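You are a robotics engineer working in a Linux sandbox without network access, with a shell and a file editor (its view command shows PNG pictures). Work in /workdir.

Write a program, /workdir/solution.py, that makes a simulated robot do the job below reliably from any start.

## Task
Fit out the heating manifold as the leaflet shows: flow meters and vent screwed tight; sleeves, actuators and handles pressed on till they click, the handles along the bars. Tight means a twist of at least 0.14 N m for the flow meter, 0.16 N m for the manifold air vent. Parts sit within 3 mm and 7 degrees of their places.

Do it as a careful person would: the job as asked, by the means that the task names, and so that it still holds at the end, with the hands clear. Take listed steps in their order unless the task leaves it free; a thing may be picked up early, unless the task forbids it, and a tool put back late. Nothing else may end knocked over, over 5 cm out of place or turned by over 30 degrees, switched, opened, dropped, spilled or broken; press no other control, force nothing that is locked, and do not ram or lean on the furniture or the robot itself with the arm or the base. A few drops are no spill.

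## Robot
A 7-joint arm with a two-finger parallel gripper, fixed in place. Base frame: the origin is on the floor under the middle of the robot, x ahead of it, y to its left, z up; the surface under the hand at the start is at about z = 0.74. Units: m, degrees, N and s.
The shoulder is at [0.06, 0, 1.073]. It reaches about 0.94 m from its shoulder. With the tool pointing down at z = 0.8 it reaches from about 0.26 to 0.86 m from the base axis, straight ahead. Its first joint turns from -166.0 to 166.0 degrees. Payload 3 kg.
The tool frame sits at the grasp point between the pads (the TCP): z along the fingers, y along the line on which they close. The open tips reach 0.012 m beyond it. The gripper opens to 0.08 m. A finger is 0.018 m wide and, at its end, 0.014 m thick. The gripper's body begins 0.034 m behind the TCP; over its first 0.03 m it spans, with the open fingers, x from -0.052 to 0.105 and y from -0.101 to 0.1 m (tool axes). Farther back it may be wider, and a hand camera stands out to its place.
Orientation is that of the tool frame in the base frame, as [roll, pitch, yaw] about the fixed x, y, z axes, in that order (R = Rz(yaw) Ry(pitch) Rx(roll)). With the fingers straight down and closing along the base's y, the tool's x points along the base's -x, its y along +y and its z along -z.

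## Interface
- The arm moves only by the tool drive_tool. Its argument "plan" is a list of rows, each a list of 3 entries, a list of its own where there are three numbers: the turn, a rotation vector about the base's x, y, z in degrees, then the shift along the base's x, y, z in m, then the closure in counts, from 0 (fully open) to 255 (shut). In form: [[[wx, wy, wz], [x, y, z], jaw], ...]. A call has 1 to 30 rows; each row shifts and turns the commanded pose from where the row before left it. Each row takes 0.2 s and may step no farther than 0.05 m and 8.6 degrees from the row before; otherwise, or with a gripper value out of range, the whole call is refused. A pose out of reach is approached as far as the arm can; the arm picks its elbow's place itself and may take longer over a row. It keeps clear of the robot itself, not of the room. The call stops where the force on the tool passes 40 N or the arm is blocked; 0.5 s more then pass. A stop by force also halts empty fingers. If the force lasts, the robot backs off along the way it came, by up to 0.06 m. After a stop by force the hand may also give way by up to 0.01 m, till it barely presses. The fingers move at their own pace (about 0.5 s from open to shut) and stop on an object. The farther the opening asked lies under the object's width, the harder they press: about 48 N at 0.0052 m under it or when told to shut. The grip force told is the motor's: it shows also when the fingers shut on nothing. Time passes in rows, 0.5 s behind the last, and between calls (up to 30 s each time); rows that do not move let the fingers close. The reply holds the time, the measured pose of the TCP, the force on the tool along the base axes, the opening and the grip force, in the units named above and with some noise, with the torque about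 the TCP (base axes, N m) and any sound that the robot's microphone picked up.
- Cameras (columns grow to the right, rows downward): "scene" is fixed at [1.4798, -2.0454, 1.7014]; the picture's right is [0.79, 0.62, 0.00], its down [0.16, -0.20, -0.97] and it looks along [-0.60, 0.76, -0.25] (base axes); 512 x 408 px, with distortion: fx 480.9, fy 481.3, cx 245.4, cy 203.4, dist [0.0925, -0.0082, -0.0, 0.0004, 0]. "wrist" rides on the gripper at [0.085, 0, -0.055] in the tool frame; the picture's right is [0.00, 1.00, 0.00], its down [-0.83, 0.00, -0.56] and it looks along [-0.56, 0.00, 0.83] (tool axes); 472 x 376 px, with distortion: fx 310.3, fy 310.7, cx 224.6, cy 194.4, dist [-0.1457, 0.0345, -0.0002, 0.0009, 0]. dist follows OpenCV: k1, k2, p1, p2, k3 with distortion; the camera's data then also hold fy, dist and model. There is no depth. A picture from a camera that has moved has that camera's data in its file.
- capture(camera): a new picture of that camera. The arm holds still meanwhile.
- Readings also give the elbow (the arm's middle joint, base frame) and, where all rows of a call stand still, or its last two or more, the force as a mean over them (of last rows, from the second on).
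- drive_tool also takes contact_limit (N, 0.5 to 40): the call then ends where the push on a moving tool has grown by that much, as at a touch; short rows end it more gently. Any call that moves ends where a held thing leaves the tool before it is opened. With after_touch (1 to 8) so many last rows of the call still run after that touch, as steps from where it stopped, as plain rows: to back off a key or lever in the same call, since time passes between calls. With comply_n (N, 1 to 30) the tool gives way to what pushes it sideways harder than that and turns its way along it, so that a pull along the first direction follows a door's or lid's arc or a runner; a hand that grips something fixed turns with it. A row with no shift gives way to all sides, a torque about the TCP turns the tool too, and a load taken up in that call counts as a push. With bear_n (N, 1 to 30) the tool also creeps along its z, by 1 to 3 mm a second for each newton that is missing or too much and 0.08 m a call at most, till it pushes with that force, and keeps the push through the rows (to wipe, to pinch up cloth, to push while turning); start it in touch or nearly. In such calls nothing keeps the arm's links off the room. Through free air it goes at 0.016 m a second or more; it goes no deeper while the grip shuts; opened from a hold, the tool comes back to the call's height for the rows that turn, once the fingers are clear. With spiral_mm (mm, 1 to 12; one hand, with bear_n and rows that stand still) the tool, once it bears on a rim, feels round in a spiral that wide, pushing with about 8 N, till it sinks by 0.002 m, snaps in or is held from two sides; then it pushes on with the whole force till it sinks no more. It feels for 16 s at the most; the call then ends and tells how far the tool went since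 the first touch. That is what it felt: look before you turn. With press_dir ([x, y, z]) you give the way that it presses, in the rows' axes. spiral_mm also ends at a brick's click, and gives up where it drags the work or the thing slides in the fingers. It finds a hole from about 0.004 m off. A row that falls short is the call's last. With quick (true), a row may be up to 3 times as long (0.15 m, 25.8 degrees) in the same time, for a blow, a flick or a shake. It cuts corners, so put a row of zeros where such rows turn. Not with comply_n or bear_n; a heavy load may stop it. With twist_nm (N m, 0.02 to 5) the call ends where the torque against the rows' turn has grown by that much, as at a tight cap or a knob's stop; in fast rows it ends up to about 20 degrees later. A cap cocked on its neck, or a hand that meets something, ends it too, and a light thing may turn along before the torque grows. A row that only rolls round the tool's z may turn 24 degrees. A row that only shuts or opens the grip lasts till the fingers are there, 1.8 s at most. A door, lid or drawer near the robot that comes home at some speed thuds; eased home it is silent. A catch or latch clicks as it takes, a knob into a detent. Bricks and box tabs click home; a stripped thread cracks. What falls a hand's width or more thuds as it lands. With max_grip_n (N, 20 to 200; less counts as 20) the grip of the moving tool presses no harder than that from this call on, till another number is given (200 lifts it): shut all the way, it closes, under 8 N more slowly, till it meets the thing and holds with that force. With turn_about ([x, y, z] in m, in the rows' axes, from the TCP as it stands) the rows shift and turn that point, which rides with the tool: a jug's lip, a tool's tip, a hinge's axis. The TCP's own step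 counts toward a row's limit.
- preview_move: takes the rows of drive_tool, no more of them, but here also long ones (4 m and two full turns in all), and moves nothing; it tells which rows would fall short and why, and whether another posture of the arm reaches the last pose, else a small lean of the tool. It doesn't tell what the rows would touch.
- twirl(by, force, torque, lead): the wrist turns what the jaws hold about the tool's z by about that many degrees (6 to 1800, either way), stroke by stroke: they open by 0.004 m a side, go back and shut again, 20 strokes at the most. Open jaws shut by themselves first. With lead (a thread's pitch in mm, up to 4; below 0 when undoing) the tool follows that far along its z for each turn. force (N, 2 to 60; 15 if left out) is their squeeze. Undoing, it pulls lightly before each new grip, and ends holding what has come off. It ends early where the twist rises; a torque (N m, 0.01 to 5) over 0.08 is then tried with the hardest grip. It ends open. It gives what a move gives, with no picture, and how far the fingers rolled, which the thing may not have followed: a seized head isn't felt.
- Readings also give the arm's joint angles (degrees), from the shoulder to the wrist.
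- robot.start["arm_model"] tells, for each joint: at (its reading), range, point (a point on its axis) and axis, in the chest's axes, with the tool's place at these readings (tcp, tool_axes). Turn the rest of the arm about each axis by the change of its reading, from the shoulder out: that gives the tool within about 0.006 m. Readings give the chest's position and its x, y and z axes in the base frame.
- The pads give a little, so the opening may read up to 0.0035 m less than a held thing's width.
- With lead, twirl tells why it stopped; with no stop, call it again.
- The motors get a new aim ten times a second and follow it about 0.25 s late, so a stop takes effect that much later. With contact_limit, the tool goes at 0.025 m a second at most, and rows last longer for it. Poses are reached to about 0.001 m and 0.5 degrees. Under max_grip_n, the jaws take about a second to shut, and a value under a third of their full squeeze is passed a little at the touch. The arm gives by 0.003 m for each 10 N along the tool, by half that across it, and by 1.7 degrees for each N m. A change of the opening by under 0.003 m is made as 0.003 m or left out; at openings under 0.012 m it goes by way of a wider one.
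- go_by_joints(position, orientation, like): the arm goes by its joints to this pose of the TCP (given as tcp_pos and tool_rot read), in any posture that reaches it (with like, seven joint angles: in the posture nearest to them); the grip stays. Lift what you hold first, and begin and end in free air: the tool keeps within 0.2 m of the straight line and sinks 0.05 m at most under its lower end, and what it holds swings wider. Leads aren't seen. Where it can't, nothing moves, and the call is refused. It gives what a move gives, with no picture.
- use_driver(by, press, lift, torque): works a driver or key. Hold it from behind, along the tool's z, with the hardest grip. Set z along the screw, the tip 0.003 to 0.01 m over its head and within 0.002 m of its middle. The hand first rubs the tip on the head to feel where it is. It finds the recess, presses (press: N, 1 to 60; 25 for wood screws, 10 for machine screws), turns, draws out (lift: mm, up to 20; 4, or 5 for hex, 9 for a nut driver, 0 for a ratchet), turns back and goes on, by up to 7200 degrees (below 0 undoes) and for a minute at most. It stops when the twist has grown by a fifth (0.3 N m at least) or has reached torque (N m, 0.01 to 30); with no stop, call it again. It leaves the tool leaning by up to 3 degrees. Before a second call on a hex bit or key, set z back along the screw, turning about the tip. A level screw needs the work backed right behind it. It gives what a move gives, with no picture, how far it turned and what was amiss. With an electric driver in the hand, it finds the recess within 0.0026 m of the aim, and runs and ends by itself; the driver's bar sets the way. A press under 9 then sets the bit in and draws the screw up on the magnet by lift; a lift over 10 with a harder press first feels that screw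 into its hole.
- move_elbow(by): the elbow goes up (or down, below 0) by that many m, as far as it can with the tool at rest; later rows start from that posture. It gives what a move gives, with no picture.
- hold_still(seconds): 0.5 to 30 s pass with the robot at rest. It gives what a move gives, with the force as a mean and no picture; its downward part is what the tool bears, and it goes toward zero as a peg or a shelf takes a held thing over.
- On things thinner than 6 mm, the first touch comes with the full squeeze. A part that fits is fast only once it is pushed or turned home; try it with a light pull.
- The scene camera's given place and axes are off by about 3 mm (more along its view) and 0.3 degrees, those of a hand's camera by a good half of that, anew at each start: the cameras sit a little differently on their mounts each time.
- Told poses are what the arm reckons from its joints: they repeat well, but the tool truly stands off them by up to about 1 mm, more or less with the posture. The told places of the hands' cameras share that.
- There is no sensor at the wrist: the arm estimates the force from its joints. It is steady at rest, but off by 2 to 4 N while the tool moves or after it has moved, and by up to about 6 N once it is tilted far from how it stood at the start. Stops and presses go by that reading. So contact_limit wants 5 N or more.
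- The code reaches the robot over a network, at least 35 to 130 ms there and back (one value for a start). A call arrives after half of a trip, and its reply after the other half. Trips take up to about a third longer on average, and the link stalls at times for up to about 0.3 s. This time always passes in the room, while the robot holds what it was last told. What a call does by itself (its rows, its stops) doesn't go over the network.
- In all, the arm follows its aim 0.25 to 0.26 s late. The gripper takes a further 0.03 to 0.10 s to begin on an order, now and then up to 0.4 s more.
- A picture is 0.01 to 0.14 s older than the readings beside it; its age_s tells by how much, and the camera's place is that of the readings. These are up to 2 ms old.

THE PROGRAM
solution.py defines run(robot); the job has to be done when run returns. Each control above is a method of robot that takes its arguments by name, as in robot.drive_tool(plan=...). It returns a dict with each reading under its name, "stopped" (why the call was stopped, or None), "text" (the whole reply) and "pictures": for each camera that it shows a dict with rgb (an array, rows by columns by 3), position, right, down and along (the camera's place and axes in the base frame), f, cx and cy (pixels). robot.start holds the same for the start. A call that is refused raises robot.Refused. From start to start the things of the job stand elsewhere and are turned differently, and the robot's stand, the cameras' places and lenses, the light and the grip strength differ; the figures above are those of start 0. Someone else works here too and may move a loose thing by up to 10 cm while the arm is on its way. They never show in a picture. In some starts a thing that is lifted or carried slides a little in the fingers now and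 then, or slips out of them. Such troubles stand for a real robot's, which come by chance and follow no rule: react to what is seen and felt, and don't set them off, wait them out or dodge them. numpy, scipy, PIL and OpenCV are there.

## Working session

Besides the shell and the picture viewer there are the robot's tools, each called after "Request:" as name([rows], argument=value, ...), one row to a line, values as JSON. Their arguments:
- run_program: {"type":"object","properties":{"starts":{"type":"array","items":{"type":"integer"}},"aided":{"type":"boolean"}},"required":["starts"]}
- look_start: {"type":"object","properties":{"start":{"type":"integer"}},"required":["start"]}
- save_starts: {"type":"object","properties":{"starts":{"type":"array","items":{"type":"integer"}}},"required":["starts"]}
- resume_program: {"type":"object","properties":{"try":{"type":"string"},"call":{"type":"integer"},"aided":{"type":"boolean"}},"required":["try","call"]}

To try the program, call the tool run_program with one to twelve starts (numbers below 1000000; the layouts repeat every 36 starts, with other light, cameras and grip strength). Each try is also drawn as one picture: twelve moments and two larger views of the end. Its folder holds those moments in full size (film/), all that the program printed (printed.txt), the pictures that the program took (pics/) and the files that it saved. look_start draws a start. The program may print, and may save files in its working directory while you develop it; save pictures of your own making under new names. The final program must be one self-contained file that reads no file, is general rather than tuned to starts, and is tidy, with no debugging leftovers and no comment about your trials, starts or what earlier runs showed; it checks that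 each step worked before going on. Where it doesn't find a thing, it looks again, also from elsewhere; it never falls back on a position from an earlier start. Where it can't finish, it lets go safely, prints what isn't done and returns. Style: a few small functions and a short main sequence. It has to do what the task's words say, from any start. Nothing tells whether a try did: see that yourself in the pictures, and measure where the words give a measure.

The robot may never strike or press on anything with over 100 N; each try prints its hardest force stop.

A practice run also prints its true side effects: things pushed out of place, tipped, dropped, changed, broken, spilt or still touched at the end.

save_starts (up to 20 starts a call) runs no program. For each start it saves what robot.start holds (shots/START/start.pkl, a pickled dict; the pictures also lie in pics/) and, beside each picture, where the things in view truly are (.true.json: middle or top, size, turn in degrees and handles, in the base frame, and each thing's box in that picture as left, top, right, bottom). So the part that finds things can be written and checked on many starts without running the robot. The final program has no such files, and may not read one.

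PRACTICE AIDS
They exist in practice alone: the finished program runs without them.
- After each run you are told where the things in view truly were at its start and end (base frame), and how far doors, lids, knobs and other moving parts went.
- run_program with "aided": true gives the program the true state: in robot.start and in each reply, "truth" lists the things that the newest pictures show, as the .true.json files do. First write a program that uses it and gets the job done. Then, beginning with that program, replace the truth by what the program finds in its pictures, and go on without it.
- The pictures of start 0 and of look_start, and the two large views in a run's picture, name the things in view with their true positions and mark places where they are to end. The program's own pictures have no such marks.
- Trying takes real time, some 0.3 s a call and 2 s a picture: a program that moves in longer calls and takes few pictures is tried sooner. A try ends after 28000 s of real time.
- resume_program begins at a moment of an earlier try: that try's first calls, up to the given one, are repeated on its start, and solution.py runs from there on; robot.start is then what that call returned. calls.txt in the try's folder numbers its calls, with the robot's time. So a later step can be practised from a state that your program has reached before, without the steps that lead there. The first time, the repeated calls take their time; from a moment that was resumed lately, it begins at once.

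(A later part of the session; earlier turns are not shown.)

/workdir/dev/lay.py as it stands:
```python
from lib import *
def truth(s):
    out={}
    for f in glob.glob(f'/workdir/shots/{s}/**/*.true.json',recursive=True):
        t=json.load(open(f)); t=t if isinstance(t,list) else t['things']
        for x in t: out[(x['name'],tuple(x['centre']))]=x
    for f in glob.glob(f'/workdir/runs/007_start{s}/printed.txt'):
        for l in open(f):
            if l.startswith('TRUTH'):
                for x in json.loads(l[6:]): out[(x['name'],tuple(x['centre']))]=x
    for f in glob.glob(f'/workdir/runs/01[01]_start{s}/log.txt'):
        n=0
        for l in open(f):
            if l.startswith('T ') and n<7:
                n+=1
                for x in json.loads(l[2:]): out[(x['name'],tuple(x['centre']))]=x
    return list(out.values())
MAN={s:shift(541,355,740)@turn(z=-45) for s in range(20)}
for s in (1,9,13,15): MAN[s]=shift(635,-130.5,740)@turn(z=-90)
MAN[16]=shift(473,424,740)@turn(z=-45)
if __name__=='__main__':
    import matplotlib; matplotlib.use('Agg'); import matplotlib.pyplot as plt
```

```bash
cd /workdir; cat src/g_job.py
```

```text
# ---------------------------------------------------------------- handling

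IN_HAND, ON_BENCH = (0.4, 0.4, 0.5, 2, 1, 0.3), (1, 1, 5, 500, 500, 20)      # how stiffly a fit keeps to a known pose


def approach(bench, terrain, part, seat):
    """Look closely at the part till the grasp planned on it stays the same; gives that grasp and its opening."""
    before = None
    for _ in range(5):
        cost, tool, opening = plan(terrain, part, seat)
        if tool is None:
            raise Mishap(f'there is no room to take the {part.kind.name}')
        note('plan', part.kind.name, cost, tool, tilt_of(tool), opening)  #DEV
        if before is not None and apart(tool, before) < 12 and lean_of(inv(before) @ tool) < 25:
            return tool, opening
        bench.arm.spread(max(opening, 45))
        bench.inspect(part, shift(z=65) @ tool)
        before = tool
    raise Mishap(f'the {part.kind.name} does not show clearly')


def take(bench, part, seat):
    """Pick a part up with a hold that suits the way on to the seat."""
    arm, terrain = bench.arm, bench.terrain(part)
    tool, opening = approach(bench, terrain, part, seat)
    if arm.off(shift(z=65) @ tool) > 15:
        arm.travel(shift(z=65) @ tool)
    arm.spread(opening)
    arm.move(shift(z=65) @ tool, shift(z=45) @ tool)
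    arm.steady(shift(z=45) @ tool)
    if arm.feel(tool) > 3:
        raise Mishap(f'something is in the way of the {part.kind.name}')
    held = Part(part.kind, inv(arm.pose) @ part.pose)
    arm.grip()
    if not 0.6 * part.kind.width < arm.opening < opening - 3:
        raise Mishap(f'the jaws missed the {part.kind.name}')
    bench.loose.remove(part)
    bench.held = held if askew(held) else Part(part.kind, squared(held.pose, part.kind))
    lifted = shift(z=bench.level_at(part.middle) + 6 - apply(part.pose, part.kind.corners)[:, 2].min()) @ arm.pose
    arm.sweep(lifted, terrain.way_out(lifted, held, round(arm.opening)), step=10)


def squared(pose, kind):
    """A part's pose in the tool's frame once the pads have centred it and set its axis square to them."""
    slant = turn(y=heading(pose[2::-2, 2]))
    spin = turn(z=heading((inv(slant) @ pose)[:, 0]))
    return shift(*apply(pose, kind.middle) * (1, 0, 1)) @ slant @ spin @ shift(*-kind.middle)


def find_held(view, kind, pose, frame):
    """(contrast, pose) of a held part: looked for near where it should be and, if nothing fits there, widely."""
    spins, fits = {0: [0], 60: [0, 30], 180: range(-24, 25, 8)}[kind.period], []
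    for span, swing, doubt in ((8, 9, 0), (22, 45, 0.06)):
        for slant, spin in product(range(-swing, swing + 1, 9), spins):
            turns = slant + np.array([-3, 0, 3])
            score, seen = locate(view, kind.solids, pose @ turn(z=spin), span, turns, frame, IN_HAND)
            fits.append((score - doubt, seen))
        if max(score for score, _ in fits) > 0.48:
            break
    return max(fits, key=lambda fit: fit[0])


def see_held(bench, view, slack):
    """Correct the held part's pose if it has slid or turned between the pads by more than the slack."""
    held, tool = bench.held, bench.arm.pose
    kind, pose, frame = held.kind, tool @ held.pose, tool @ turn(x=90)
    before = locate(view, kind.solids, pose, 0, frame=frame, stiffness=(2, 2, 2, 5, 9, 5))[0]
    score, seen = find_held(view, kind, pose, frame)
    marks = [(0, 0, kind.corners[:, 2].min()), (0, 0, 20), (80 * (kind.period == 180), 0, 0)]
    slid = norm(apply(seen, marks) - apply(pose, marks), axis=1).max()
    note('held', score, seen, 'before', before, 'slid', slid, 'lean', lean_of(inv(pose) @ seen), truth=kind)  #DEV
    if slid > slack and score > max(before + slack / 50, 0.25):
        print(f'The {kind.name} has shifted between the pads.')
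        held.pose = squared(inv(tool) @ seen, kind)
        return True
    return False


def carry(bench, seat, slack):
    """Bring the held part over its place and look at it; gives the tool pose there, and whether that is the seat."""
    arm, held, terrain = bench.arm, bench.held, bench.terrain()
    for _ in range(3):
        tool = destination(terrain, held, arm.opening, seat, tilt_of(arm.pose))
        if tool is None:
            raise Mishap(f'there is no room to put down the {held.kind.name}')
        seated = seat is not None and apart(tool @ held.pose, seat) < 1
        hover = shift(z=40 + seated * held.kind.entry) @ tool
        arm.sweep(*terrain.route(arm.pose, hover, held), step=30)
        if arm.off(hover) > 8:
            arm.travel(hover)
        view = bench.look()
        if askew(held) or not see_held(bench, view, slack):
            view.things.append((held.kind.solids, arm.pose @ held.pose))
            manifold = refine(view, FITTINGS, bench.manifold, seat, ON_BENCH) if seated else bench.manifold
            if seated: note('seat', contrast(view, FITTINGS, manifold[None])[0], inv(seat) @ manifold @ inv(bench.manifold) @ seat)  #DEV
            return manifold @ inv(bench.manifold) @ tool, seated
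        slack = 3
    raise Mishap(f'the {held.kind.name} does not stay put between the pads')


def touch_down(arm, tool, clearance):
    """Come down to the pose from that far above; gives how much of the way is left at the first touch."""
    above = shift(z=clearance) @ tool
    arm.move(raised(tool, arm.pose[2, 3]), above)
    arm.steady(above)
    return arm.feel(shift(z=-3) @ tool) - 3


def insert(arm, kind, tool):
    """Let the held part down on its seat, feeling round for the way in where it catches."""
    slack = 7 if kind.torque else 3.5
    gap = touch_down(arm, tool, kind.entry + 7)
    note('gap', gap, place_of(arm.pose) - place_of(tool))  #DEV
    if gap > slack:
        arm.stay(3, bear_n=12, spiral_mm=4, press_dir=[0, 0, -1])
        gap = arm.feel(shift(z=tool[2, 3] - 3 - arm.pose[2, 3]) @ arm.pose) - 3
        note('gap', gap, place_of(arm.pose) - place_of(tool))  #DEV
    if not arm.clicked and (gap > slack + 1 or apart(arm.pose, tool) > 7 or arm.opening < 3):
        raise Mishap(f'the {kind.name} does not go in')


def press(arm, kind):
    """Push the held part home till it clicks."""
    for _ in range(2):
        if not arm.clicked:
            arm.stay(14, bear_n=30, press_dir=[0, 0, -1])
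    if not arm.clicked:
        arm.follow(between(arm.pose, shift(z=-6) @ arm.pose, 0.5))
    if not arm.clicked:
        raise Mishap(f'the {kind.name} does not click')


def screw(arm, kind, seat):
    """Twirl the part that stands in its port till it is tight."""
    tool = stance(apply(seat, (0, 0, kind.grip + 5)), yaw_of(seat) + 180)
    if arm.off(tool) > 12:
        arm.travel(shift(z=45) @ tool)
    arm.feel(tool)
    for reserve in (1.45, 1.45, 1.3, 1.3, 1.2, 1.2, 1.1):     # the pads may slip before they reach the higher ones
        arm.steady(shift(*(tool - arm.pose)[:2, 3]) @ arm.pose)
        stopped = arm.call('twirl', by=900, force=20, torque=reserve * kind.torque, lead=1.5)
        arm.spread(kind.width + 11)
        note('twirl', stopped, arm.pose)  #DEV
        if stopped and 'torque asked' in stopped:
            return
    raise Mishap(f'the {kind.name} does not come tight')


def deliver(bench, seat):
    """Bring the held part on to its seat, or else down on the bench; gives whether it is on the seat."""
    arm, kind = bench.arm, bench.held.kind
    for place, slack in ((seat, 3), (seat, 0), (None, 3), (None, 3)):
        try:
            arm.clicked = False
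            tool, seated = carry(bench, place, slack)
            if seated:
                insert(arm, kind, tool)
                if kind.period == 180 and not arm.clicked and see_held(bench, bench.look(), 3):
                    raise Mishap(f'the {kind.name} is not along the bar')
                if kind.clicks:
                    press(arm, kind)
            elif touch_down(arm, tool, 20) > 15:
                raise Mishap(f'something is under the {kind.name}')
            return seated
        except Mishap as trouble:
            if arm.opening < 3:
                raise
            print(f'Trying again, as {trouble}.')
            note('RETRY', trouble)  #DEV
            arm.withdraw(45)
    raise Mishap(f'the {kind.name} cannot be put down')


def put(bench, seat):
    """Fit the held part and check it, or else leave it on the bench to be taken anew."""
    arm, seated = bench.arm, deliver(bench, seat)
    part, bench.held = Part(bench.held.kind, arm.pose @ bench.held.pose), None
    kind = part.kind
    arm.release()
    if not seated:
        bench.loose.append(part.settled())
        return arm.withdraw(65)
    if kind.torque:
        screw(arm, kind, seat)
    arm.move(shift(z=25) @ arm.pose)
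    arm.spread(80)
    arm.move(shift(z=45) @ arm.pose)
    if not (kind.clicks or kind.torque):
        if abs(tilt_of(arm.pose)) > 15:
            arm.travel(stance(apply(seat, (0, 0, 85)), yaw_of(seat) + 180))
        if not bench.on_seat(bench.look()):
            raise Mishap(f'the {kind.name} is not on its seat')
    bench.fitted.append(Part(kind, shift(*place_of(seat)) @ turn(z=heading(part.pose[:, 0]))))


# ---------------------------------------------------------------- the job

def awkward(bench):
    """A loose part to bring forward now, as the arm could not get at it over the fitted manifold."""
    later = [(part.kind.solids, part.pose) for part in bench.to_do()]
    for part in bench.loose:
        if part.kind.clicks and part.kind is not bench.to_do()[0].kind and not part.handy:
            terrain = Terrain(bench.things([part]) + later, bench.manifold)
            part.handy = terrain.cheapest(grasps(terrain, part, (0, -10)))[0] < SKEWED
            if not part.handy and plan(bench.terrain(part), part, None)[0] < np.inf:
                return part
    return None


def choose(bench):
    """The part to move next and its seat, or None for the bench."""
    goal = bench.to_do()[0]
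    parts = [part for part in bench.loose if part.kind is goal.kind]
    parts = [part for part in parts if apart(part.pose, goal.pose) < 10] or parts
    if not parts:
        raise Mishap(f'no {goal.kind.name} is to be seen')
    early = awkward(bench)
    if early:
        return early, None
    costs = [plan(bench.terrain(part), part, goal.pose)[0] for part in parts]
    if min(costs) < np.inf:
        return parts[np.argmin(costs)], goal.pose
    for other, part in sorted(product(bench.loose, parts), key=lambda pair: pair[0].distance(pair[1].middle)):
        if 0 < other.distance(part.middle) < 130 and plan(bench.terrain(other), other, None)[0] < np.inf:
            return other, None
    bench.refuted += parts
    raise Mishap(f'there is no room to take the {goal.kind.name}')


def free_hand(bench):
    """Let go of anything between the fingers, no higher than over what it stands on, and go up."""
    arm = bench.arm
    if bench.held and arm.opening > 3:
        arm.feel(shift(z=BENCH + 12 - arm.pose[2, 3]) @ arm.pose)
    bench.held = None
    arm.release()
    arm.follow(between(arm.pose, raised(arm.pose, CRUISE), 20))


def fit_out(bench):
    """Move part after part till the leaflet's steps are done, looking afresh after each mishap."""
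    stalled = 0
    while bench.to_do() and stalled < 16:
        done = len(bench.fitted)
        try:
            part, seat = choose(bench)
            take(bench, part, seat)
            put(bench, seat)
        except Mishap as trouble:
            print(f'Looking again, as {trouble}.')
            note('MISHAP', trouble)  #DEV
            stalled += 1
            free_hand(bench)
            bench.survey()
        stalled = 0 if len(bench.fitted) > done else stalled + 1


def run(robot):
    bench = Bench(Arm(robot))
    try:
        bench.measure_manifold()
        bench.survey()
        fit_out(bench)
    except Mishap as trouble:
        print(f'Stopped, as {trouble}.')
    free_hand(bench)
    left = [kind.name for kind, _, _ in LEAFLET[len(bench.fitted):]]
    print('Not fitted: ' + ', '.join(left) if left else 'The manifold is fitted out.')
```

```bash
cd /workdir; cat src/e_arm.py src/f_bench.py src/z_dev.py
```

```text
# ---------------------------------------------------------------- moving

CRUISE = BENCH + 230
SHUT = 255


class Arm:
    """The robot, spoken to in poses."""

    def __init__(self, robot):
        self.robot, self.reply, self.jaw, self.clicked = robot, robot.start, 0, False
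        if 'tcp_pos' not in self.reply: self.call('hold_still', seconds=0.5)  #DEV

    @property
    def pose(self):
        pose = shift(*np.multiply(self.reply['tcp_pos'], 1000))
        pose[:3, :3] = Rotation.from_euler('xyz', self.reply['tool_rot'], degrees=True).as_matrix()
        return pose

    @property
    def opening(self):
        return self.reply['opening'] * 1000

    def off(self, goal):
        """How far the hand is from the goal, its turn counted in."""
        return max(norm(apply(self.pose, point) - apply(goal, point)) for point in ((0, 0, 0), (80, 0, 0), (0, 80, 0)))

    def call(self, control, **arguments):
        """Gives why the call was stopped, if it was."""
        try:
            self.reply = getattr(self.robot, control)(**arguments)
        except self.robot.Refused as refusal:
            return str(refusal)
        self.clicked |= any(sound in str(self.reply.get('heard')) for sound in ('snap', 'click'))
        return self.reply['stopped']

    def follow(self, poses, **options):
        rows = [[Rotation.from_matrix(b[:3, :3] @ a[:3, :3].T).as_rotvec(degrees=True).tolist(),
                 ((b - a)[:3, 3] / 1000).tolist(), self.jaw] for a, b in zip([self.pose] + poses, poses)]
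        for first in range(0, len(rows), 30):
            stopped = self.call('drive_tool', plan=rows[first:first + 30], **options)
            if stopped:
                return stopped
        return None

    def stay(self, rows=1, **options):
        return self.follow([self.pose] * rows, **options)

    def sweep(self, *goals, step=45):
        """Go through free air by straight lines, as far as the joints allow."""
        stopped = self.follow(sum((between(a, b, step) for a, b in zip((self.pose,) + goals, goals)), []))
        if stopped:
            raise Mishap(stopped)

    def move(self, *goals):
        self.sweep(*goals)
        if self.off(goals[-1]) > 4:
            self.sweep(goals[-1])
        if self.off(goals[-1]) > 8:
            raise Mishap('the arm fell short')

    def travel(self, goal):
        """Go over everything on the bench, and come down in the posture that the plans reckon with."""
        level = max(CRUISE, min(self.pose[2, 3], goal[2, 3]))
        over = raised(goal, level)
        self.sweep(raised(self.pose, level), over)
        reached = posture(over)
        if reached and (self.off(over) > 8 or norm((reached[0] - self.reply['joint angles'])[[2, 4]] * (1, 3)) > 28):
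            angles = Rotation.from_matrix(over[:3, :3]).as_euler('xyz', degrees=True).tolist()
            position, like = (place_of(over) / 1000).tolist(), reached[0].tolist()
            self.call('go_by_joints', position=position, orientation=angles, like=like)
        self.move(*[over] * int(self.off(over) > 8), goal)

    def steady(self, goal):
        """Work off what the joints' friction has left of the way."""
        for _ in range(3):
            if apart(self.pose, goal) > 0.5:
                self.follow([goal])

    def feel(self, goal):
        """Go slowly till the first touch; gives how far above the goal that came."""
        self.follow(between(self.pose, goal, 4), contact_limit=7)
        return self.pose[2, 3] - goal[2, 3]

    def spread(self, opening):
        """Ask for this opening from the next move on."""
        self.jaw = round(SHUT * max(1 - opening / 80, 0))

    def grip(self):
        self.jaw = SHUT
        self.stay(max_grip_n=45)

    def release(self):
        self.spread(self.opening + 11)
        self.stay()

    def withdraw(self, height):
        """Go straight up that far, slowly at first."""
        start = self.pose
        self.sweep(shift(z=20) @ start, step=10)
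        if height > 20:
            self.sweep(shift(z=height) @ start)


# ---------------------------------------------------------------- finding

CAMERA = shift(85, 0, -55) @ turn(y=-34.2)      # on the hand; its z is the line of sight
OVERVIEWS = [(-370, -30), (200, 0), (0, -130), (20, 130), (330, -130), (300, 100), (-230, -150), (-200, 60)]
CLOSE_UPS = list(product((0, -150, 150, -300, 300, -450), (-210, -90, 30, 150)))
LIKELY = 1.35       # the least score of a match that is believed


def vantage(target, yaw, tilt, distance):
    """The tool pose that has the camera look at the target from that far."""
    return stance(target, yaw, tilt) @ turn(y=-34.2) @ shift(z=-distance) @ inv(CAMERA)


class Bench:
    """What is known of the things on the bench, and the looking that keeps it true."""

    def __init__(self, arm):
        self.arm, self.mount, self.wood = arm, np.zeros(6), None
        self.manifold, self.board, self.leaflet = None, None, []
        self.loose, self.fitted, self.refuted = [], [], []
        self.held = None        # a Part whose pose is in the tool's frame

    def things(self, without=()):
        things = [(BODY, self.manifold), (FITTINGS, self.manifold), (self.leaflet, self.manifold), (BOARD, self.board)]
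        things += [(part.kind.solids, part.pose) for part in self.loose + self.fitted if part not in without]
        return [thing for thing in things if thing[1] is not None]

    def terrain(self, *without):
        return Terrain(self.things(without), self.manifold)

    def to_do(self):
        """The parts that are still to be fitted, as they are to sit."""
        return [Part(kind, self.manifold @ shift(x, y, kind.level)) for kind, x, y in LEAFLET[len(self.fitted):]]

    def missing(self):
        """The kinds of the parts that are still needed and have not been found, each as often as it lacks."""
        kinds = [part.kind for part in self.to_do()]
        for part in self.loose:
            kinds.remove(part.kind)
        return kinds

    def level_at(self, point):
        on_board = self.board is not None and np.abs(apply(inv(self.board), point)[:2]).max() < 100
        return BENCH + 18 * on_board

    def look(self, *without):
        picture = self.arm.robot.capture(camera='wrist')['pictures']['wrist']
        if self.manifold is None:
            self.wood = wood_tone(picture)
        hand = [(fingers(round(self.arm.opening)), self.arm.pose)]
        return View(picture, self.mount, self.wood, hand + self.things(without))

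    def vantages(self, target, yaw, tilt, distance):
        """The tool poses within reach that have the camera look at the target, the nearest to that asked for first."""
        terrain = self.terrain()
        for more, swing in product((0, 15), (0, -45, 45, -90, 90, 180)):
            tool = vantage(target, yaw + swing, tilt + more, distance)
            if terrain.cost(tool, 80)[0] < np.inf:
                yield tool

    def views(self, lookouts):
        """Pictures from those lookouts that the arm gets to, each (point, yaw, tilt, distance) by the manifold."""
        self.arm.spread(80)
        for point, yaw, tilt, distance in lookouts:
            for tool in self.vantages(apply(self.manifold, point), yaw_of(self.manifold) + yaw, tilt, distance):
                try:
                    self.arm.travel(tool)
                except Mishap as trouble:
                    print(f'A lookout is left out: {trouble}')
                else:
                    yield self.look()
                break

    def exposure(self, part, tool):
        """How much of a part the camera would see past the other things, 1 for nearly all."""
        eye, points = place_of(tool @ CAMERA), corners_of(part.kind.head, part.pose)
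        hidden = [solid.hides(apply(inv(pose), points), apply(inv(pose), eye), -0.5)
                  for solids, pose in self.things([part]) for solid in solids]
        return min(1.1 - np.any(hidden, axis=0).mean(), 1)

    def inspect(self, part, tool):
        """Correct a part's pose by a close look: from this pose, unless the view from there is blocked."""
        if self.exposure(part, tool) < 1:
            others = self.vantages(part.middle, yaw_of(tool), -34, 220)
            tool = max([tool, *others], key=lambda tool: self.exposure(part, tool))
        self.arm.travel(tool)
        score, seen = self.identify(self.look(part), part, True)
        note('exposure', self.exposure(part, tool))  #DEV
        if score < LIKELY * max(self.exposure(part, tool), 0.7):
            self.refuted.append(part)
            raise Mishap(f'the {part.kind.name} is not where it was seen')
        part.pose = seen.pose

    def find_manifold(self):
        attitudes = [shift(z=BENCH) @ turn(z=yaw) for yaw in range(0, 360, 5)]
        for side in (25, -15, 55, 5, 80, -45):
            middle = turn(z=side)[:3, 0] * 610 + (SHOULDER[0], 0, BENCH)
            self.arm.travel(vantage(middle, side, -15, 560))
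            view = self.look()
            score, pose = scan(view, view.unexplained(), [(BODY + FITTINGS, np.eye(4))], attitudes, middle, 300, 5)[0]
            note('manifold', side, score, pose)  #DEV
            if score > 0.28:
                score, pose = locate(view, FITTINGS, pose, 14, range(-4, 5))
                note('manifold', score, pose)  #DEV
                if score > 0.3:
                    return pose
        raise Mishap('the manifold is not to be seen')

    def measure_manifold(self):
        self.manifold = self.find_manifold()
        sides = (-20, 0, 0), (-50, 90, 0), (0, 90, -30), (-70, 180, 0), (30, 180, 0)
        views = list(self.views(((x, 0, 92), yaw, tilt, 185) for x, yaw, tilt in sides))
        self.manifold, self.mount = calibrate(views, self.manifold)
        note('measured', self.manifold, self.mount)  #DEV

    def find_board(self, view):
        things = [(kind.solids if kind in self.missing() else HOLE, hole) for kind, hole in HOLES]
        attitudes = [shift(z=BENCH + 18) @ turn(z=yaw) for yaw in range(0, 360, 3)]
        score, pose = scan(view, view.unexplained(), things, attitudes, view.eye, 220, 2.5)[0]
        note('board', score, pose)  #DEV
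        if score > 0.2:
            self.board = pose
            view.things.append((BOARD, pose))

    def identify(self, view, part, trusted):
        """(score, part) of the best match near a part, whichever way up it lies; likely ways get a bonus."""
        kind, place = part.kind, part.middle
        fits = [(match(view, kind, attitudes_of(kind, lean, self.level_at(place)), place, 14), kind.clicks and not lean)
                for lean in kind.leans]
        if trusted:
            fits.append((match(view, kind, [shift(*-place[:2]) @ part.pose], place, 10, 15), True))
        note('identify', kind.name, *['%d:%.2f' % (lean_of(p.pose), s) for (s, p), _ in fits], max(fits, key=lambda fit: fit[0][0] + 0.15 * fit[1])[0][1].pose, truth=kind)  #DEV
        return max(((score + 0.15 * likely, found) for (score, found), likely in fits), key=lambda fit: fit[0])

    def sightings(self, view, kind):
        """Parts of this kind that the colours suggest where nothing is known to be."""
        colours, thing, found = view.unexplained(), [(kind.solids, np.eye(4))], []
        for lean, level in product(kind.leans, (BENCH, BENCH + 18)):
            found += [(score, Part(kind, pose), level) for score, pose in
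                      scan(view, colours, thing, attitudes_of(kind, lean, level)[::2], view.eye, 340, 2.5, 5)]
        parts = []
        for score, part, level in sorted(found, key=lambda fit: -fit[0]):
            x, y, _ = apply(inv(self.manifold), part.middle)
            possible = -668 < x < 603 and y > -318 and level == self.level_at(part.middle)      # within the red rim
            if score > 0.3 and possible and all(other.distance(part.middle) > 3 for other in parts):
                parts.append(part)
        return parts

    def admit(self, view, fits):
        """Note the likely ones of these (score, part) matches, the best first."""
        for score, part in sorted(fits, key=lambda fit: -fit[0]):
            free = all(other.distance(part.middle) > 5 < part.distance(other.middle) for other in self.loose)
            doubts = sum(other.kind is part.kind and other.distance(part.middle) < 0 for other in self.refuted)
            if score - 0.25 * doubts > LIKELY and free and part.kind in self.missing():
                self.loose.append(part)
                view.things.append((part.kind.solids, part.pose))

    def study(self, view):
        """Note the parts that a view shows: first in the board's holes, then anywhere else."""
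        self.leaflet = self.leaflet or find_leaflet(view, self.manifold)
        if self.board is None:
            self.find_board(view)
        if self.board is not None:
            holes = [Part(kind, self.board @ hole) for kind, hole in HOLES if kind in self.missing()]
            self.admit(view, [self.identify(view, part, True) for part in holes])
        self.admit(view, [self.identify(view, part, False)
                          for kind in dict.fromkeys(self.missing()) for part in self.sightings(view, kind)])

    def on_seat(self, view):
        """The next part, if it shows on its seat, fastened or not."""
        goal = self.to_do()[0]
        fits = [match(view, goal.kind, [shift(*-goal.middle[:2], lift) @ goal.pose], goal.middle, 2)
                for lift in (0, 2.5, 5)]
        note('on seat', goal.kind.name, *['%.2f' % s for s, p in fits])  #DEV
        score, part = max(fits, key=lambda fit: fit[0])
        return part if score > (1.4 if goal.kind in (INSERT, VENT) else 1.1) else None      # bare ports are brass too

    def survey(self):
        """Find every part that is still to be fitted; failing that, start afresh, as the board may have moved."""
        goal = self.to_do()[0]
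        lookouts = [((x, y, 0), 180, -34.2, 420) for x, y in OVERVIEWS]
        lookouts += [((x, y, 0), 135, -34.2, 330) for x, y in CLOSE_UPS]
        for _ in range(2):
            self.loose = []
            for view in self.views([(apply(inv(self.manifold), goal.middle), 180, -10, 170)]):
                self.loose += filter(None, [self.on_seat(view)])
            for view in self.views(lookouts):
                self.study(view)
                if not self.missing():
                    return
            if any(part.kind is goal.kind for part in self.loose):
                return
            self.board, self.refuted = None, []
        raise Mishap(f'no {goal.kind.name} is to be found')


# ---- development logging
import json as _json, time as _time
_LOG = open('log.txt', 'w'); _STATE = {'truth': [], 'n': 0, 'pic': 0, 'clock': 0}
_LIMIT = 5
_NAMES = {'valve insert': 'valve insert', 'flow meter': 'flow meter', 'air vent': 'air vent', 'sleeve': 'sleeve', 'actuator': 'actuator',
          'red thermometer': 'red thermometer', 'blue thermometer': 'blue thermometer', 'red handle': 'red butterfly', 'blue handle': 'blue butterfly'}
def _fmt(x):
    if isinstance(x, np.ndarray) and x.shape == (4, 4):
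        if lean_of(x) < 12: return '<%.1f %.1f %.1f y%.1f l%.1f>' % (*x[:3, 3], yaw_of(x), lean_of(x))
        return '<%.1f %.1f %.1f y%.1f l%.0f>' % (*x[:3, 3], yaw_of(x), lean_of(x))
    if isinstance(x, np.ndarray): return str(np.round(x, 2).tolist())
    if isinstance(x, (float, np.floating)): return '%.2f' % x
    return str(x)
def note(*a, truth=None):
    s = ' '.join(_fmt(x) for x in a)
    if truth is not None and _STATE['truth'] and _STATE.get('fresh'):
        poses = [x for x in a if isinstance(x, np.ndarray) and x.shape == (4, 4) and x[2, 3] > 600]
        ts = [t for t in _STATE['truth'] if _NAMES[truth.name] in t['name']]
        if poses and ts:
            c = corners_of(truth.solids, np.eye(4))[:, 2]; mid = apply(poses[0], (0, 0, (c.min() + c.max()) / 2))
            t = min(ts, key=lambda t: norm(np.array(t['centre']) * 1000 - mid))
            s += ' | err %s yaw %s tilt %s' % (np.round(mid - np.array(t['centre']) * 1000, 1).tolist(), t['yaw'], t['tilt'])
    _LOG.write('# ' + s + '\n'); _LOG.flush()
    if a[0] == 'MISHAP':
        _STATE['mishaps'] = _STATE.get('mishaps', 0) + 1
        if _STATE['mishaps'] > _LIMIT: raise RuntimeError('too many mishaps')
class _Proxy:
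    def __init__(s, r): s._r = r; s.start = r.start; s.Refused = r.Refused
    def __getattr__(s, name):
        def f(**kw):
            _STATE['n'] += 1
            try: r = getattr(s._r, name)(**kw)
            except s.Refused as e: _LOG.write('%d %s REFUSED %s\n' % (_STATE['n'], name, e)); raise
            _STATE['fresh'] = name == 'capture'
            k = {a: (len(b) if a == 'plan' else b) for a, b in kw.items()}
            if name == 'capture':
                _STATE['truth'] = r.get('truth') or []
                _LOG.write('%d capture\n' % _STATE['n'])
                if _STATE['truth']: _LOG.write('T %s\n' % _json.dumps(_STATE['truth']))
            else:
                _STATE['clock'] = r.get('clock')
                skip = ('chest', 'elbow', 'joints allow', 'tcp_pos', 'tool_rot', 'clock', 'wrist_torque', 'stops so far')
                _LOG.write('%d %s %s t=%s p=%s r=%s %s\n' % (_STATE['n'], name, k, r.get('clock'), np.round(np.array(r['tcp_pos']) * 1000, 1).tolist(), r['tool_rot'],
                           ' | '.join(l for l in r['text'].split('\n') if not l.startswith(skip))))
            _LOG.flush()
            return r
        return f
_run = run
def run(robot):
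    t = _time.time()
    try: _run(_Proxy(robot))
    except Exception:
        import traceback; traceback.print_exc(); _LOG.write(traceback.format_exc())
    print('real %.0f s' % (_time.time() - t)); _LOG.close()
```

```bash
cd /workdir; cat src/c_vision.py
```

```text
# ---------------------------------------------------------------- seeing

def ramp(value, low, high):
    return np.clip((value - low) / (high - low), 0, 1)


def sample(image, pixels):
    pixels = np.clip(pixels, -9, 9999).astype(np.float32)
    return cv2.remap(image, pixels[..., 0], pixels[..., 1], cv2.INTER_LINEAR)


def wood_tone(picture):
    """The bench's colour in an overview, which stands for the light and the camera's cast."""
    tone = np.log(picture['rgb'].reshape(-1, 3) + 8.0)
    yellow = tone[:, 0] - tone[:, 2]
    return np.median(tone[(yellow > 0.25) & (yellow < 1.1) & (tone[:, 1] > np.median(tone[:, 1]))], axis=0)


def colours_of(picture, wood):
    """How much each pixel looks like each colour, from 0 to 1."""
    red, green, blue = np.moveaxis(np.log(cv2.GaussianBlur(picture['rgb'], (3, 3), 0.6) + 8.0) - wood, 2, 0)
    warm, yellow, light = red - green, green - blue, np.maximum(np.maximum(red, green), blue)
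    brassy, cool = yellow - 1.6 * np.clip(warm, -0.2, 0.15), blue - red
    grey = ramp(cool, 0, 0.2) * ramp(cool, 1.2, 0.85)
    return {'red': ramp(warm - 0.7 * yellow, 0.3, 0.65) * ramp(light, -2.4, -1.9),
            'blue': ramp(cool, 0.85, 1.2) * ramp(light, -2.0, -1.5),
            'brass': ramp(brassy, 0.1, 0.28) * ramp(yellow - warm, -0.15, 0) * ramp(light, -1.9, -1.4),
            'white': grey * ramp(cool, 0.2, 0.4) * ramp(light, -1.2, -0.7),
            'black': np.maximum(ramp(light, -0.7, -1.2), grey * ramp(red, -0.4, -0.7))}


class View:
    """A wrist picture with its camera; things are the (solids, pose) known to be there."""

    def __init__(self, picture, mount, wood, things):
        self.lens, self.things = picture, things
        self.told = np.eye(4)
        self.told[:3] = np.transpose([picture['right'], picture['down'], picture['along'], picture['position'] * 1000])
        self.pose = self.told @ nudge(mount)
        self.tone = np.log(picture['rgb'] + np.float32(14))
        self.slopes = [cv2.Sobel(cv2.GaussianBlur(self.tone, (0, 0), 0.8), -1, k, 1 - k) / 4 for k in (1, 0)]
        self.colours = {name: np.float32(image) for name, image in colours_of(picture, wood).items()}

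    @property
    def eye(self):
        return place_of(self.pose)

    def project(self, points, camera=None):
        local = apply(inv(self.pose if camera is None else camera), points)
        flat = np.clip(local[..., :2] / np.maximum(local[..., 2:], 1), -2, 2)
        x, y, square = flat[..., 0], flat[..., 1], (flat ** 2).sum(axis=-1)
        lens = self.lens
        k1, k2, p1, p2, k3 = lens['dist']
        bend = 1 + square * (k1 + square * (k2 + square * k3))
        return np.stack([lens['cx'] + lens['f'] * (x * bend + 2 * p1 * x * y + p2 * (square + 2 * x * x)),
                         lens['cy'] + lens['fy'] * (y * bend + 2 * p2 * x * y + p1 * (square + 2 * y * y))], axis=-1)

    def unexplained(self):
        """The colours, with those of the known things blanked out."""
        free = np.ones(self.tone.shape[:2], np.float32)
        for solids, pose in self.things:
            for solid in solids * (solids is not BOARD):
                cv2.fillConvexPoly(free, cv2.convexHull(np.int32(self.project(apply(pose, solid.corners)))), 0)
        return {name: image * cv2.erode(free, np.ones((5, 5))) for name, image in self.colours.items()}

    def cast(self, points, z):
        """Where the lines of sight through the points meet the level z."""
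        return self.eye[:2] + (points[:, :2] - self.eye[:2]) * (z - self.eye[2]) / (points[:, 2:] - self.eye[2])

    def edges(self, solids, pose):
        """The points of a thing's outline that should be in sight, and the way across it in the picture."""
        points, tangents = outline(solids, apply(inv(pose), self.eye))
        pixels = self.project(apply(pose, points))
        along = unit(self.project(apply(pose, points + 0.2 * tangents)) - pixels)
        shown = np.flatnonzero((pixels > 6).all(axis=1) & (pixels < np.array(self.tone.shape[1::-1]) - 7).all(axis=1))
        for others, at in self.things:
            if others is solids and apart(at, pose) < 15:
                continue
            for solid in others:
                shown = shown[~solid.hides(apply(inv(at) @ pose, points[shown]), apply(inv(at), self.eye), 0.7)]
        if len(shown) < 12:
            raise Mishap('out of sight')
        return points[shown], along[shown, ::-1] * [1, -1]


def pattern(view, things, centre, level, cell):
    """Weights for each colour, on a plan at that level round the centre, that match the look of the things."""
    pieces = []
    for solid, pose in sorted([(solid, pose) for solids, pose in things for solid in solids if solid.colour != 'clear'],
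                              key=lambda piece: -norm(apply(piece[1], piece[0].corners.mean(axis=0)) - view.eye)):
        pieces.append((solid.colour.replace('white', 'plain'), apply(pose, solid.corners)))
        lit = solid.edges[(solid.edges[:, 2:] @ pose[2, :3]).max(axis=1) > 0.55, 0]
        if solid.colour == 'white':     # white sides take on the bench's colour
            pieces.append(('white', apply(pose, lit)))
    hulls = [(view.cast(corners, level) - centre) / cell for _, corners in pieces]
    half = int(max(np.abs(hull).max() for hull in hulls)) + 6
    labels = np.zeros((2 * half + 1,) * 2, np.uint8)
    for k, hull in enumerate(hulls):
        cv2.fillConvexPoly(labels, cv2.convexHull(np.int32((hull + half) * 16)), k + 1, shift=4)
    colours = np.array([''] + [colour for colour, _ in pieces])[labels]
    masks = {name: colours == name for name in view.colours if (colours == name).any()}
    halo = (cv2.dilate(labels, np.ones((9, 9))) > 0) & (labels == 0)
    total = sum(np.sqrt(mask.sum()) for mask in masks.values())
    return {name: (mask / mask.sum() - halo / halo.sum()) * np.sqrt(mask.sum()) / total for name, mask in masks.items()}


def scan(view, colours, things, attitudes, centre, span, cell, count=1):
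    """The best (score, pose) matches by colour within span of the centre, over the given attitudes."""
    level = np.percentile([z for solids, pose in things for z in corners_of(solids, attitudes[0] @ pose)[:, 2]], 80)
    patterns = [pattern(view, [(solids, shift(*centre[:2]) @ attitude @ pose) for solids, pose in things],
                        centre[:2], level, cell) for attitude in attitudes]
    half = int(span / cell) + max(len(weights) for each in patterns for weights in each.values()) // 2
    x, y = np.meshgrid(*[middle + np.arange(-half, half + 1) * cell for middle in centre[:2]])
    pixels = view.project(np.dstack([x, y, np.full_like(x, level)]))
    plans = {name: sample(image, pixels) for name, image in colours.items()}
    scores = [sum(cv2.filter2D(plans[name], -1, np.float32(weights)) for name, weights in each.items())
              for each in patterns]
    scores = np.where(np.hypot(x - centre[0], y - centre[1]) > span, -1, scores)
    found = []
    for _ in range(count):
        k, row, column = np.unravel_index(scores.argmax(), scores.shape)
        found.append((scores[k, row, column], shift(x[row, column], y[row, column]) @ attitudes[k]))
        scores[:, np.hypot(x - x[row, column], y - y[row, column]) < 22] = -1
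    return found


def contrast(view, solids, poses):
    """For each of these like poses, how much of the thing's outline the picture bears out, from 0 to 1."""
    points, across = view.edges(solids, poses[0])
    every = len(points) // 400 + 1
    pixels = view.project(points[::every] @ np.swapaxes(poses[:, :3, :3], 1, 2) + poses[:, None, :3, 3])
    (u, v), (du, dv) = across[::every].T[..., None], [sample(slope, pixels) for slope in view.slopes]
    strength = np.maximum(norm(du * u + dv * v, axis=2) - 2 * norm(du * v - dv * u, axis=2), 0)
    return (strength / (strength + 0.12)).mean(axis=1)


def trace(view, solids, pose, reach):
    """The outline's points, the picture's edges found within reach pixels of them, the ways across and the weights."""
    points, across = view.edges(solids, pose)
    pixels, offsets = view.project(apply(pose, points)), np.arange(-reach - 1, reach + 1.01, 0.25)
    lines = pixels[:, None] + offsets[:, None] * across[:, None]
    profiles = sum(sample(view.tone, lines + side * across[:, None, ::-1] * [1, -1]) for side in (-1.5, -0.5, 0.5, 1.5))
    slope, middles = norm(profiles[:, 6:] - profiles[:, :-6], axis=2) / 4, offsets[4:-4]
    peaks = slope[:, 1:-1] * (slope[:, 1:-1] >= np.maximum(slope[:, :-2], slope[:, 2:]))
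    best = (peaks * np.exp(-(middles / reach) ** 2)).argmax(axis=1)
    strength = peaks[np.arange(len(points)), best]
    return points, pixels + middles[best, None] * across, across, strength / (strength + 0.15)


def misfit(view, traced, pose, camera=None):
    """The outline's distances from the edges found, in pixels, with far ones made to count for little."""
    points, found, across, weight = traced
    errors = ((view.project(apply(pose, points), camera) - found) * across).sum(axis=1)
    return weight * np.sign(errors) * np.sqrt(0.5 * np.log1p(errors ** 2 / 0.5))


def budge(pose, six, frame):
    """The pose after a shift along and a turn about the frame's axes."""
    return frame @ nudge(six) @ inv(frame) @ pose


def refine(view, solids, pose, frame, stiffness):
    """Fit a pose to the edges; stiffness holds back each of the six ways to budge it."""
    six = np.zeros(6)
    for reach in (3, 2, 1.5):
        traced = trace(view, solids, budge(pose, six, frame), reach)
        six = least_squares(lambda six: np.r_[misfit(view, traced, budge(pose, six, frame)), six * stiffness],
                            six, method='lm', max_nfev=60).x
    return budge(pose, six, frame)


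FLAT = (0.05, 0.05, 50, 50, 50, 0.05)


def locate(view, solids, pose, span, turns=(0,), frame=None, stiffness=FLAT):
    """(contrast, pose) of a thing that may have slid by span and turned in the frame's plane, by default the level."""
    frame = shift(*place_of(pose)) if frame is None else frame
    steps = np.linspace(0, span, int(span * 200 / norm(view.eye - place_of(pose))) + 2)
    offsets = np.array([shift(x, y) for x, y in product(np.r_[steps, -steps[1:]], repeat=2)])
    fits = []
    try:
        for angle in turns:
            poses = frame @ offsets @ turn(z=angle) @ inv(frame) @ pose
            scores = contrast(view, solids, poses) - 0.002 * norm(offsets[:, :2, 3], axis=1)
            fits.append((scores.max(), poses[scores.argmax()]))
        fit = refine(view, solids, max(fits, key=lambda fit: fit[0])[1], frame, stiffness)
        return contrast(view, solids, fit[None])[0], fit
    except Mishap:
        return 0, pose


def attitudes_of(kind, lean, level):
    """The poses, over the origin, of a part that rests with this lean on a surface at that level."""
    in_hole = level > BENCH and not lean
    rest = shift(z=level) @ (np.eye(4) if in_hole else kind.grounding(turn(x=lean)) @ turn(x=lean))
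    return [turn(z=yaw) @ rest for yaw in range(0, 360 if lean % 180 else kind.period or 1, 15)]


def match(view, kind, attitudes, place, span, swing=180):
    """(score, part): how well the colours and edges near the place bear out a part in about such an attitude."""
    thing = [(kind.head if lean_of(attitudes[0]) < 20 else kind.solids, np.eye(4))]
    part = Part(kind, scan(view, view.colours, thing, attitudes, place, span, 1.5)[0][1])
    swing = swing if 20 < lean_of(part.pose) < 160 else kind.period / 2
    turns = np.arange(-swing, swing + 1, 7.5)
    edges, part.pose = locate(view, kind.solids, part.pose, 4, turns, shift(*part.middle))
    colour = scan(view, view.colours, thing, [shift(*-part.middle[:2]) @ part.pose], part.middle, 1.5, 1.5)[0][0]
    part.scores = colour, edges  #DEV
    return min(colour + 2 * edges, 4.5 * colour), part


def calibrate(views, pose):
    """Fit the manifold's pose and the camera's true seat on the hand to close views from several sides."""
    fits = [locate(view, FITTINGS, pose, 8, (-1, 0, 1), stiffness=(0.05, 0.05, 0.5, 9, 9, 0.05)) for view in views]
    note('calibration', [round(float(fit[0]), 2) for fit in fits])  #DEV
    traces = [(view, trace(view, FITTINGS, fit, 1.5)) for view, (score, fit) in zip(views, fits) if score > 0.35]
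    if len(traces) < 3:
        raise Mishap('the ports do not show clearly')
    stiffness = np.array([1, 1, 1, 10, 10, 10, 0.05, 0.05, 50, 500, 500, 0.05])

    def errors(guess):
        return np.concatenate([stiffness * guess] + [
            misfit(view, traced, pose @ nudge(guess[6:]), view.told @ nudge(guess[:6])) for view, traced in traces])

    pose = max(fits, key=lambda fit: fit[0])[1]
    pose = shift(*pose[:2, 3], BENCH) @ turn(z=yaw_of(pose))
    guess = least_squares(errors, np.zeros(12), method='lm').x
    return pose @ nudge(guess[6:]), guess[:6]


def find_leaflet(view, manifold):
    """The leaning leaflet behind the board, as a wedge in the manifold's frame."""
    x, y = np.meshgrid(np.arange(-560, 0, 4.0), np.arange(100, 400, 4.0))
    points = np.dstack([x, y, 0 * x])
    paper = np.uint8(sample(view.unexplained()['white'], view.project(apply(manifold, points))) > 0.4)
    paper = cv2.morphologyEx(paper, cv2.MORPH_CLOSE, np.ones((5, 5)))
    foot = points[cv2.morphologyEx(paper, cv2.MORPH_OPEN, np.ones((13, 13))) > 0]
    return [Solid('plain', np.r_[foot - (0, 10, 0), foot + (0, 160, 270)])] if len(foot) else []
```

```bash
cd /workdir; ls runs/017_start14 | head; grep -n -i -E "MISHAP|again|Stopped|Not fitted|RETRY|shifted" runs/017_start14/printed.txt | cut -c1-200; cat dev/lg.sh; cat dev/tplan.py; cat dev/rl.py; cat dev/ed.py
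```

```text
calls.txt
film
film.png
log.txt
pics
printed.txt
solution.py
1:Looking again, as the actuator is not where it was seen.
2:Looking again, as stopped in row 5: the held thing left the tool; the commanded pose is now the measured one.
3:Looking again, as there is no room to take the actuator.
4:Looking again, as there is no room to take the actuator.
5:Looking again, as there is no room to take the actuator.
6:Looking again, as there is no room to take the actuator.
12:    raise Mishap(f'there is no room to take the {goal.kind.name}')
13:<run_path>.Mishap: there is no room to take the actuator
25:    note('MISHAP', trouble)  #DEV
28:    if _STATE['mishaps'] > _LIMIT: raise RuntimeError('too many mishaps')
30:RuntimeError: too many mishaps
#!/bin/bash
# usage: lg.sh RUNGLOB [pattern]
f=$(ls -d /workdir/runs/$1 /workdir/runs/$1* 2>/dev/null | head -1)/log.txt; [ -d /workdir/runs/$1 ] && f=/workdir/runs/$1/log.txt
grep -v '^T ' $f | sed -e 's/ | joint angles.*\]//' -e 's/wrist_force/F/; s/grasp_force/G/; s/opening/o/; s/drive_tool/dr/' | cut -c1-${W:-200}
from lay import *
KINDS={'valve insert':INSERT,'flow meter':METER,'manifold air vent':VENT,'locking sleeve':SLEEVE,'valve actuator':ACTUATOR,'red thermometer':DIALS['red'],'blue thermometer':DIALS['blue'],'red butterfly handle':HANDLES['red'],'blue butterfly handle':HANDLES['blue']}
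def world(s):
    j=Bench(None); j.manifold=MAN[s]; T=truth(s)
    for t in T:
        if t['name'] in KINDS:
            k=KINDS[t['name']]; p=Part(k,shift(t['centre'][0]*1000,t['centre'][1]*1000,740 if k.clicks else 758)@turn(z=t['yaw']))
            if all(apart(p.pose,q.pose)>9 for q in j.loose): j.loose.append(p)
    v=[p for p in j.loose if p.kind is VENT]
    if v:
        j.board=v[0].pose@shift(-68,-68)
        for n,(k,h) in enumerate(HOLES):
            if not any(apart(p.pose,j.board@h)<9 for p in j.loose): j.loose.append(Part(k,j.board@h@turn(z=17*n*(k is INSERT))))
    return j
def step(j,routes=False):
    goal=j.to_do()[0]; part,seat=choose(j)
    c,tool,o=plan(j.terrain(part),part,seat); held=Part(part.kind,inv(tool)@part.pose); sk=askew(held)
    if not sk: held.pose=squared(held.pose,part.kind)
    j.loose.remove(part); t=j.terrain()
    up=shift(z=j.level_at(part.middle)+6-apply(part.pose,part.kind.corners)[:,2].min())@tool; wo=apart(t.way_out(up,Part(part.kind,inv(tool)@part.pose),round(part.kind.width if o<part.kind.width+20 else o-12)),up)
    w=part.kind.width if o<part.kind.width+20 else o-12
    c2=t.cheapest(places(t,held,w,seat,tilt_of(tool)))[0]; t2=destination(t,held,w,seat,tilt_of(tool))
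    if t2 is None: raise Mishap('no place')
    p=t2@held.pose; on=seat is not None and apart(p,seat)<1
    out='%s%s%s%s'%('~' if sk else '' if on else '*',part.kind.name.split()[-1][:3],'(%.0f>%.0f l%.0f)'%(tilt_of(tool),tilt_of(t2),lean_of(p)) if abs(tilt_of(tool))+abs(tilt_of(t2))>1 else '',':%.0f'%(c-c2) if c-c2>35 else '')+('/%.0f'%c2 if on and c2>20 else '')
    out+='[out%.0f]'%wo if wo>1 else ''
    if routes: print(out,[int(r[2,3]-740) for r in t.route(shift(z=20)@tool,shift(z=part.kind.entry+45 if on else 40)@t2,held)])
    if on: j.fitted.append(goal)
    else:
        k=part.kind; lean=min(k.leans,key=lambda l:abs(l-lean_of(p))); m=Part(k,p).middle
        a=turn(z=heading(p[:,0])) @ turn(x=lean) if lean%180==0 else turn(z=heading(p[:,2])+90)@turn(x=lean)
        j.loose.append(Part(k,shift(m[0],m[1],740)@k.grounding(a)@a))
    return out
def simulate(j,upto=17,routes=False):
    out=[]; n=0
    while len(j.fitted)<upto and n<45:
        n+=1; goal=j.to_do()[0]
        try: out.append(step(j,routes))
        except Mishap as e:
            out.append('!!'+goal.kind.name[-6:] if 'seen' not in str(e) else '-'); ps=[p for p in j.loose if p.kind is goal.kind]
            if ps: j.loose.remove(ps[0])
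            j.fitted.append(goal)
    return ' '.join(out)
if __name__=='__main__':
  for s in map(int,sys.argv[1:]):
    j=world(s); t0=time.time(); print(s,simulate(j,17,len(sys.argv)==2),'%.0fs'%(time.time()-t0),flush=True)
from lib import *
import re,os
def runlog(run):
    """list of dicts for each capture: n, file, truth, opening, notes"""
    d=f'/workdir/runs/{run}'; fs=sorted(glob.glob(d+'/pics/*wrist.png'))[1:]; caps=[]; o=80; mount=[0]*6
    for l in open(d+'/log.txt'):
        m=re.search(r'opening: ([\d.]+)',l)
        if m: o=float(m.group(1))*1000
        if re.match(r'\d+ capture',l): caps.append(dict(n=int(l.split()[0]),file=fs[len(caps)] if len(caps)<len(fs) else None,opening=o,notes=[],truth=[]))
        elif l.startswith('T '): caps[-1]['truth']=json.loads(l[2:])
        elif l.startswith('# ') and caps:
            caps[-1]['notes'].append(l[2:].strip())
            if l.startswith('# measured'):
                mount=json.loads(l[l.index('['):]); m=re.search(r'<(\S+) (\S+) (\S+) y(\S+)',l); x,y,z,a=map(float,m.groups()); man=shift(x,y,z)@turn(z=a)
    return caps,mount,man,wood_tone(load(fs[0]))
def sub(p,*pairs):
    p='/workdir/src/'+p; s=open(p).read()
    for a,b in zip(pairs[::2],pairs[1::2]):
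        assert s.count(a)==1,(p,a,s.count(a)); s=s.replace(a,b)
    open(p,'w').write(s)
def cut(p,a,b,new):
    p='/workdir/src/'+p; s=open(p).read(); i=s.index(a); j=s.index(b,i) if b else len(s); open(p,'w').write(s[:i]+new+s[j:])
```

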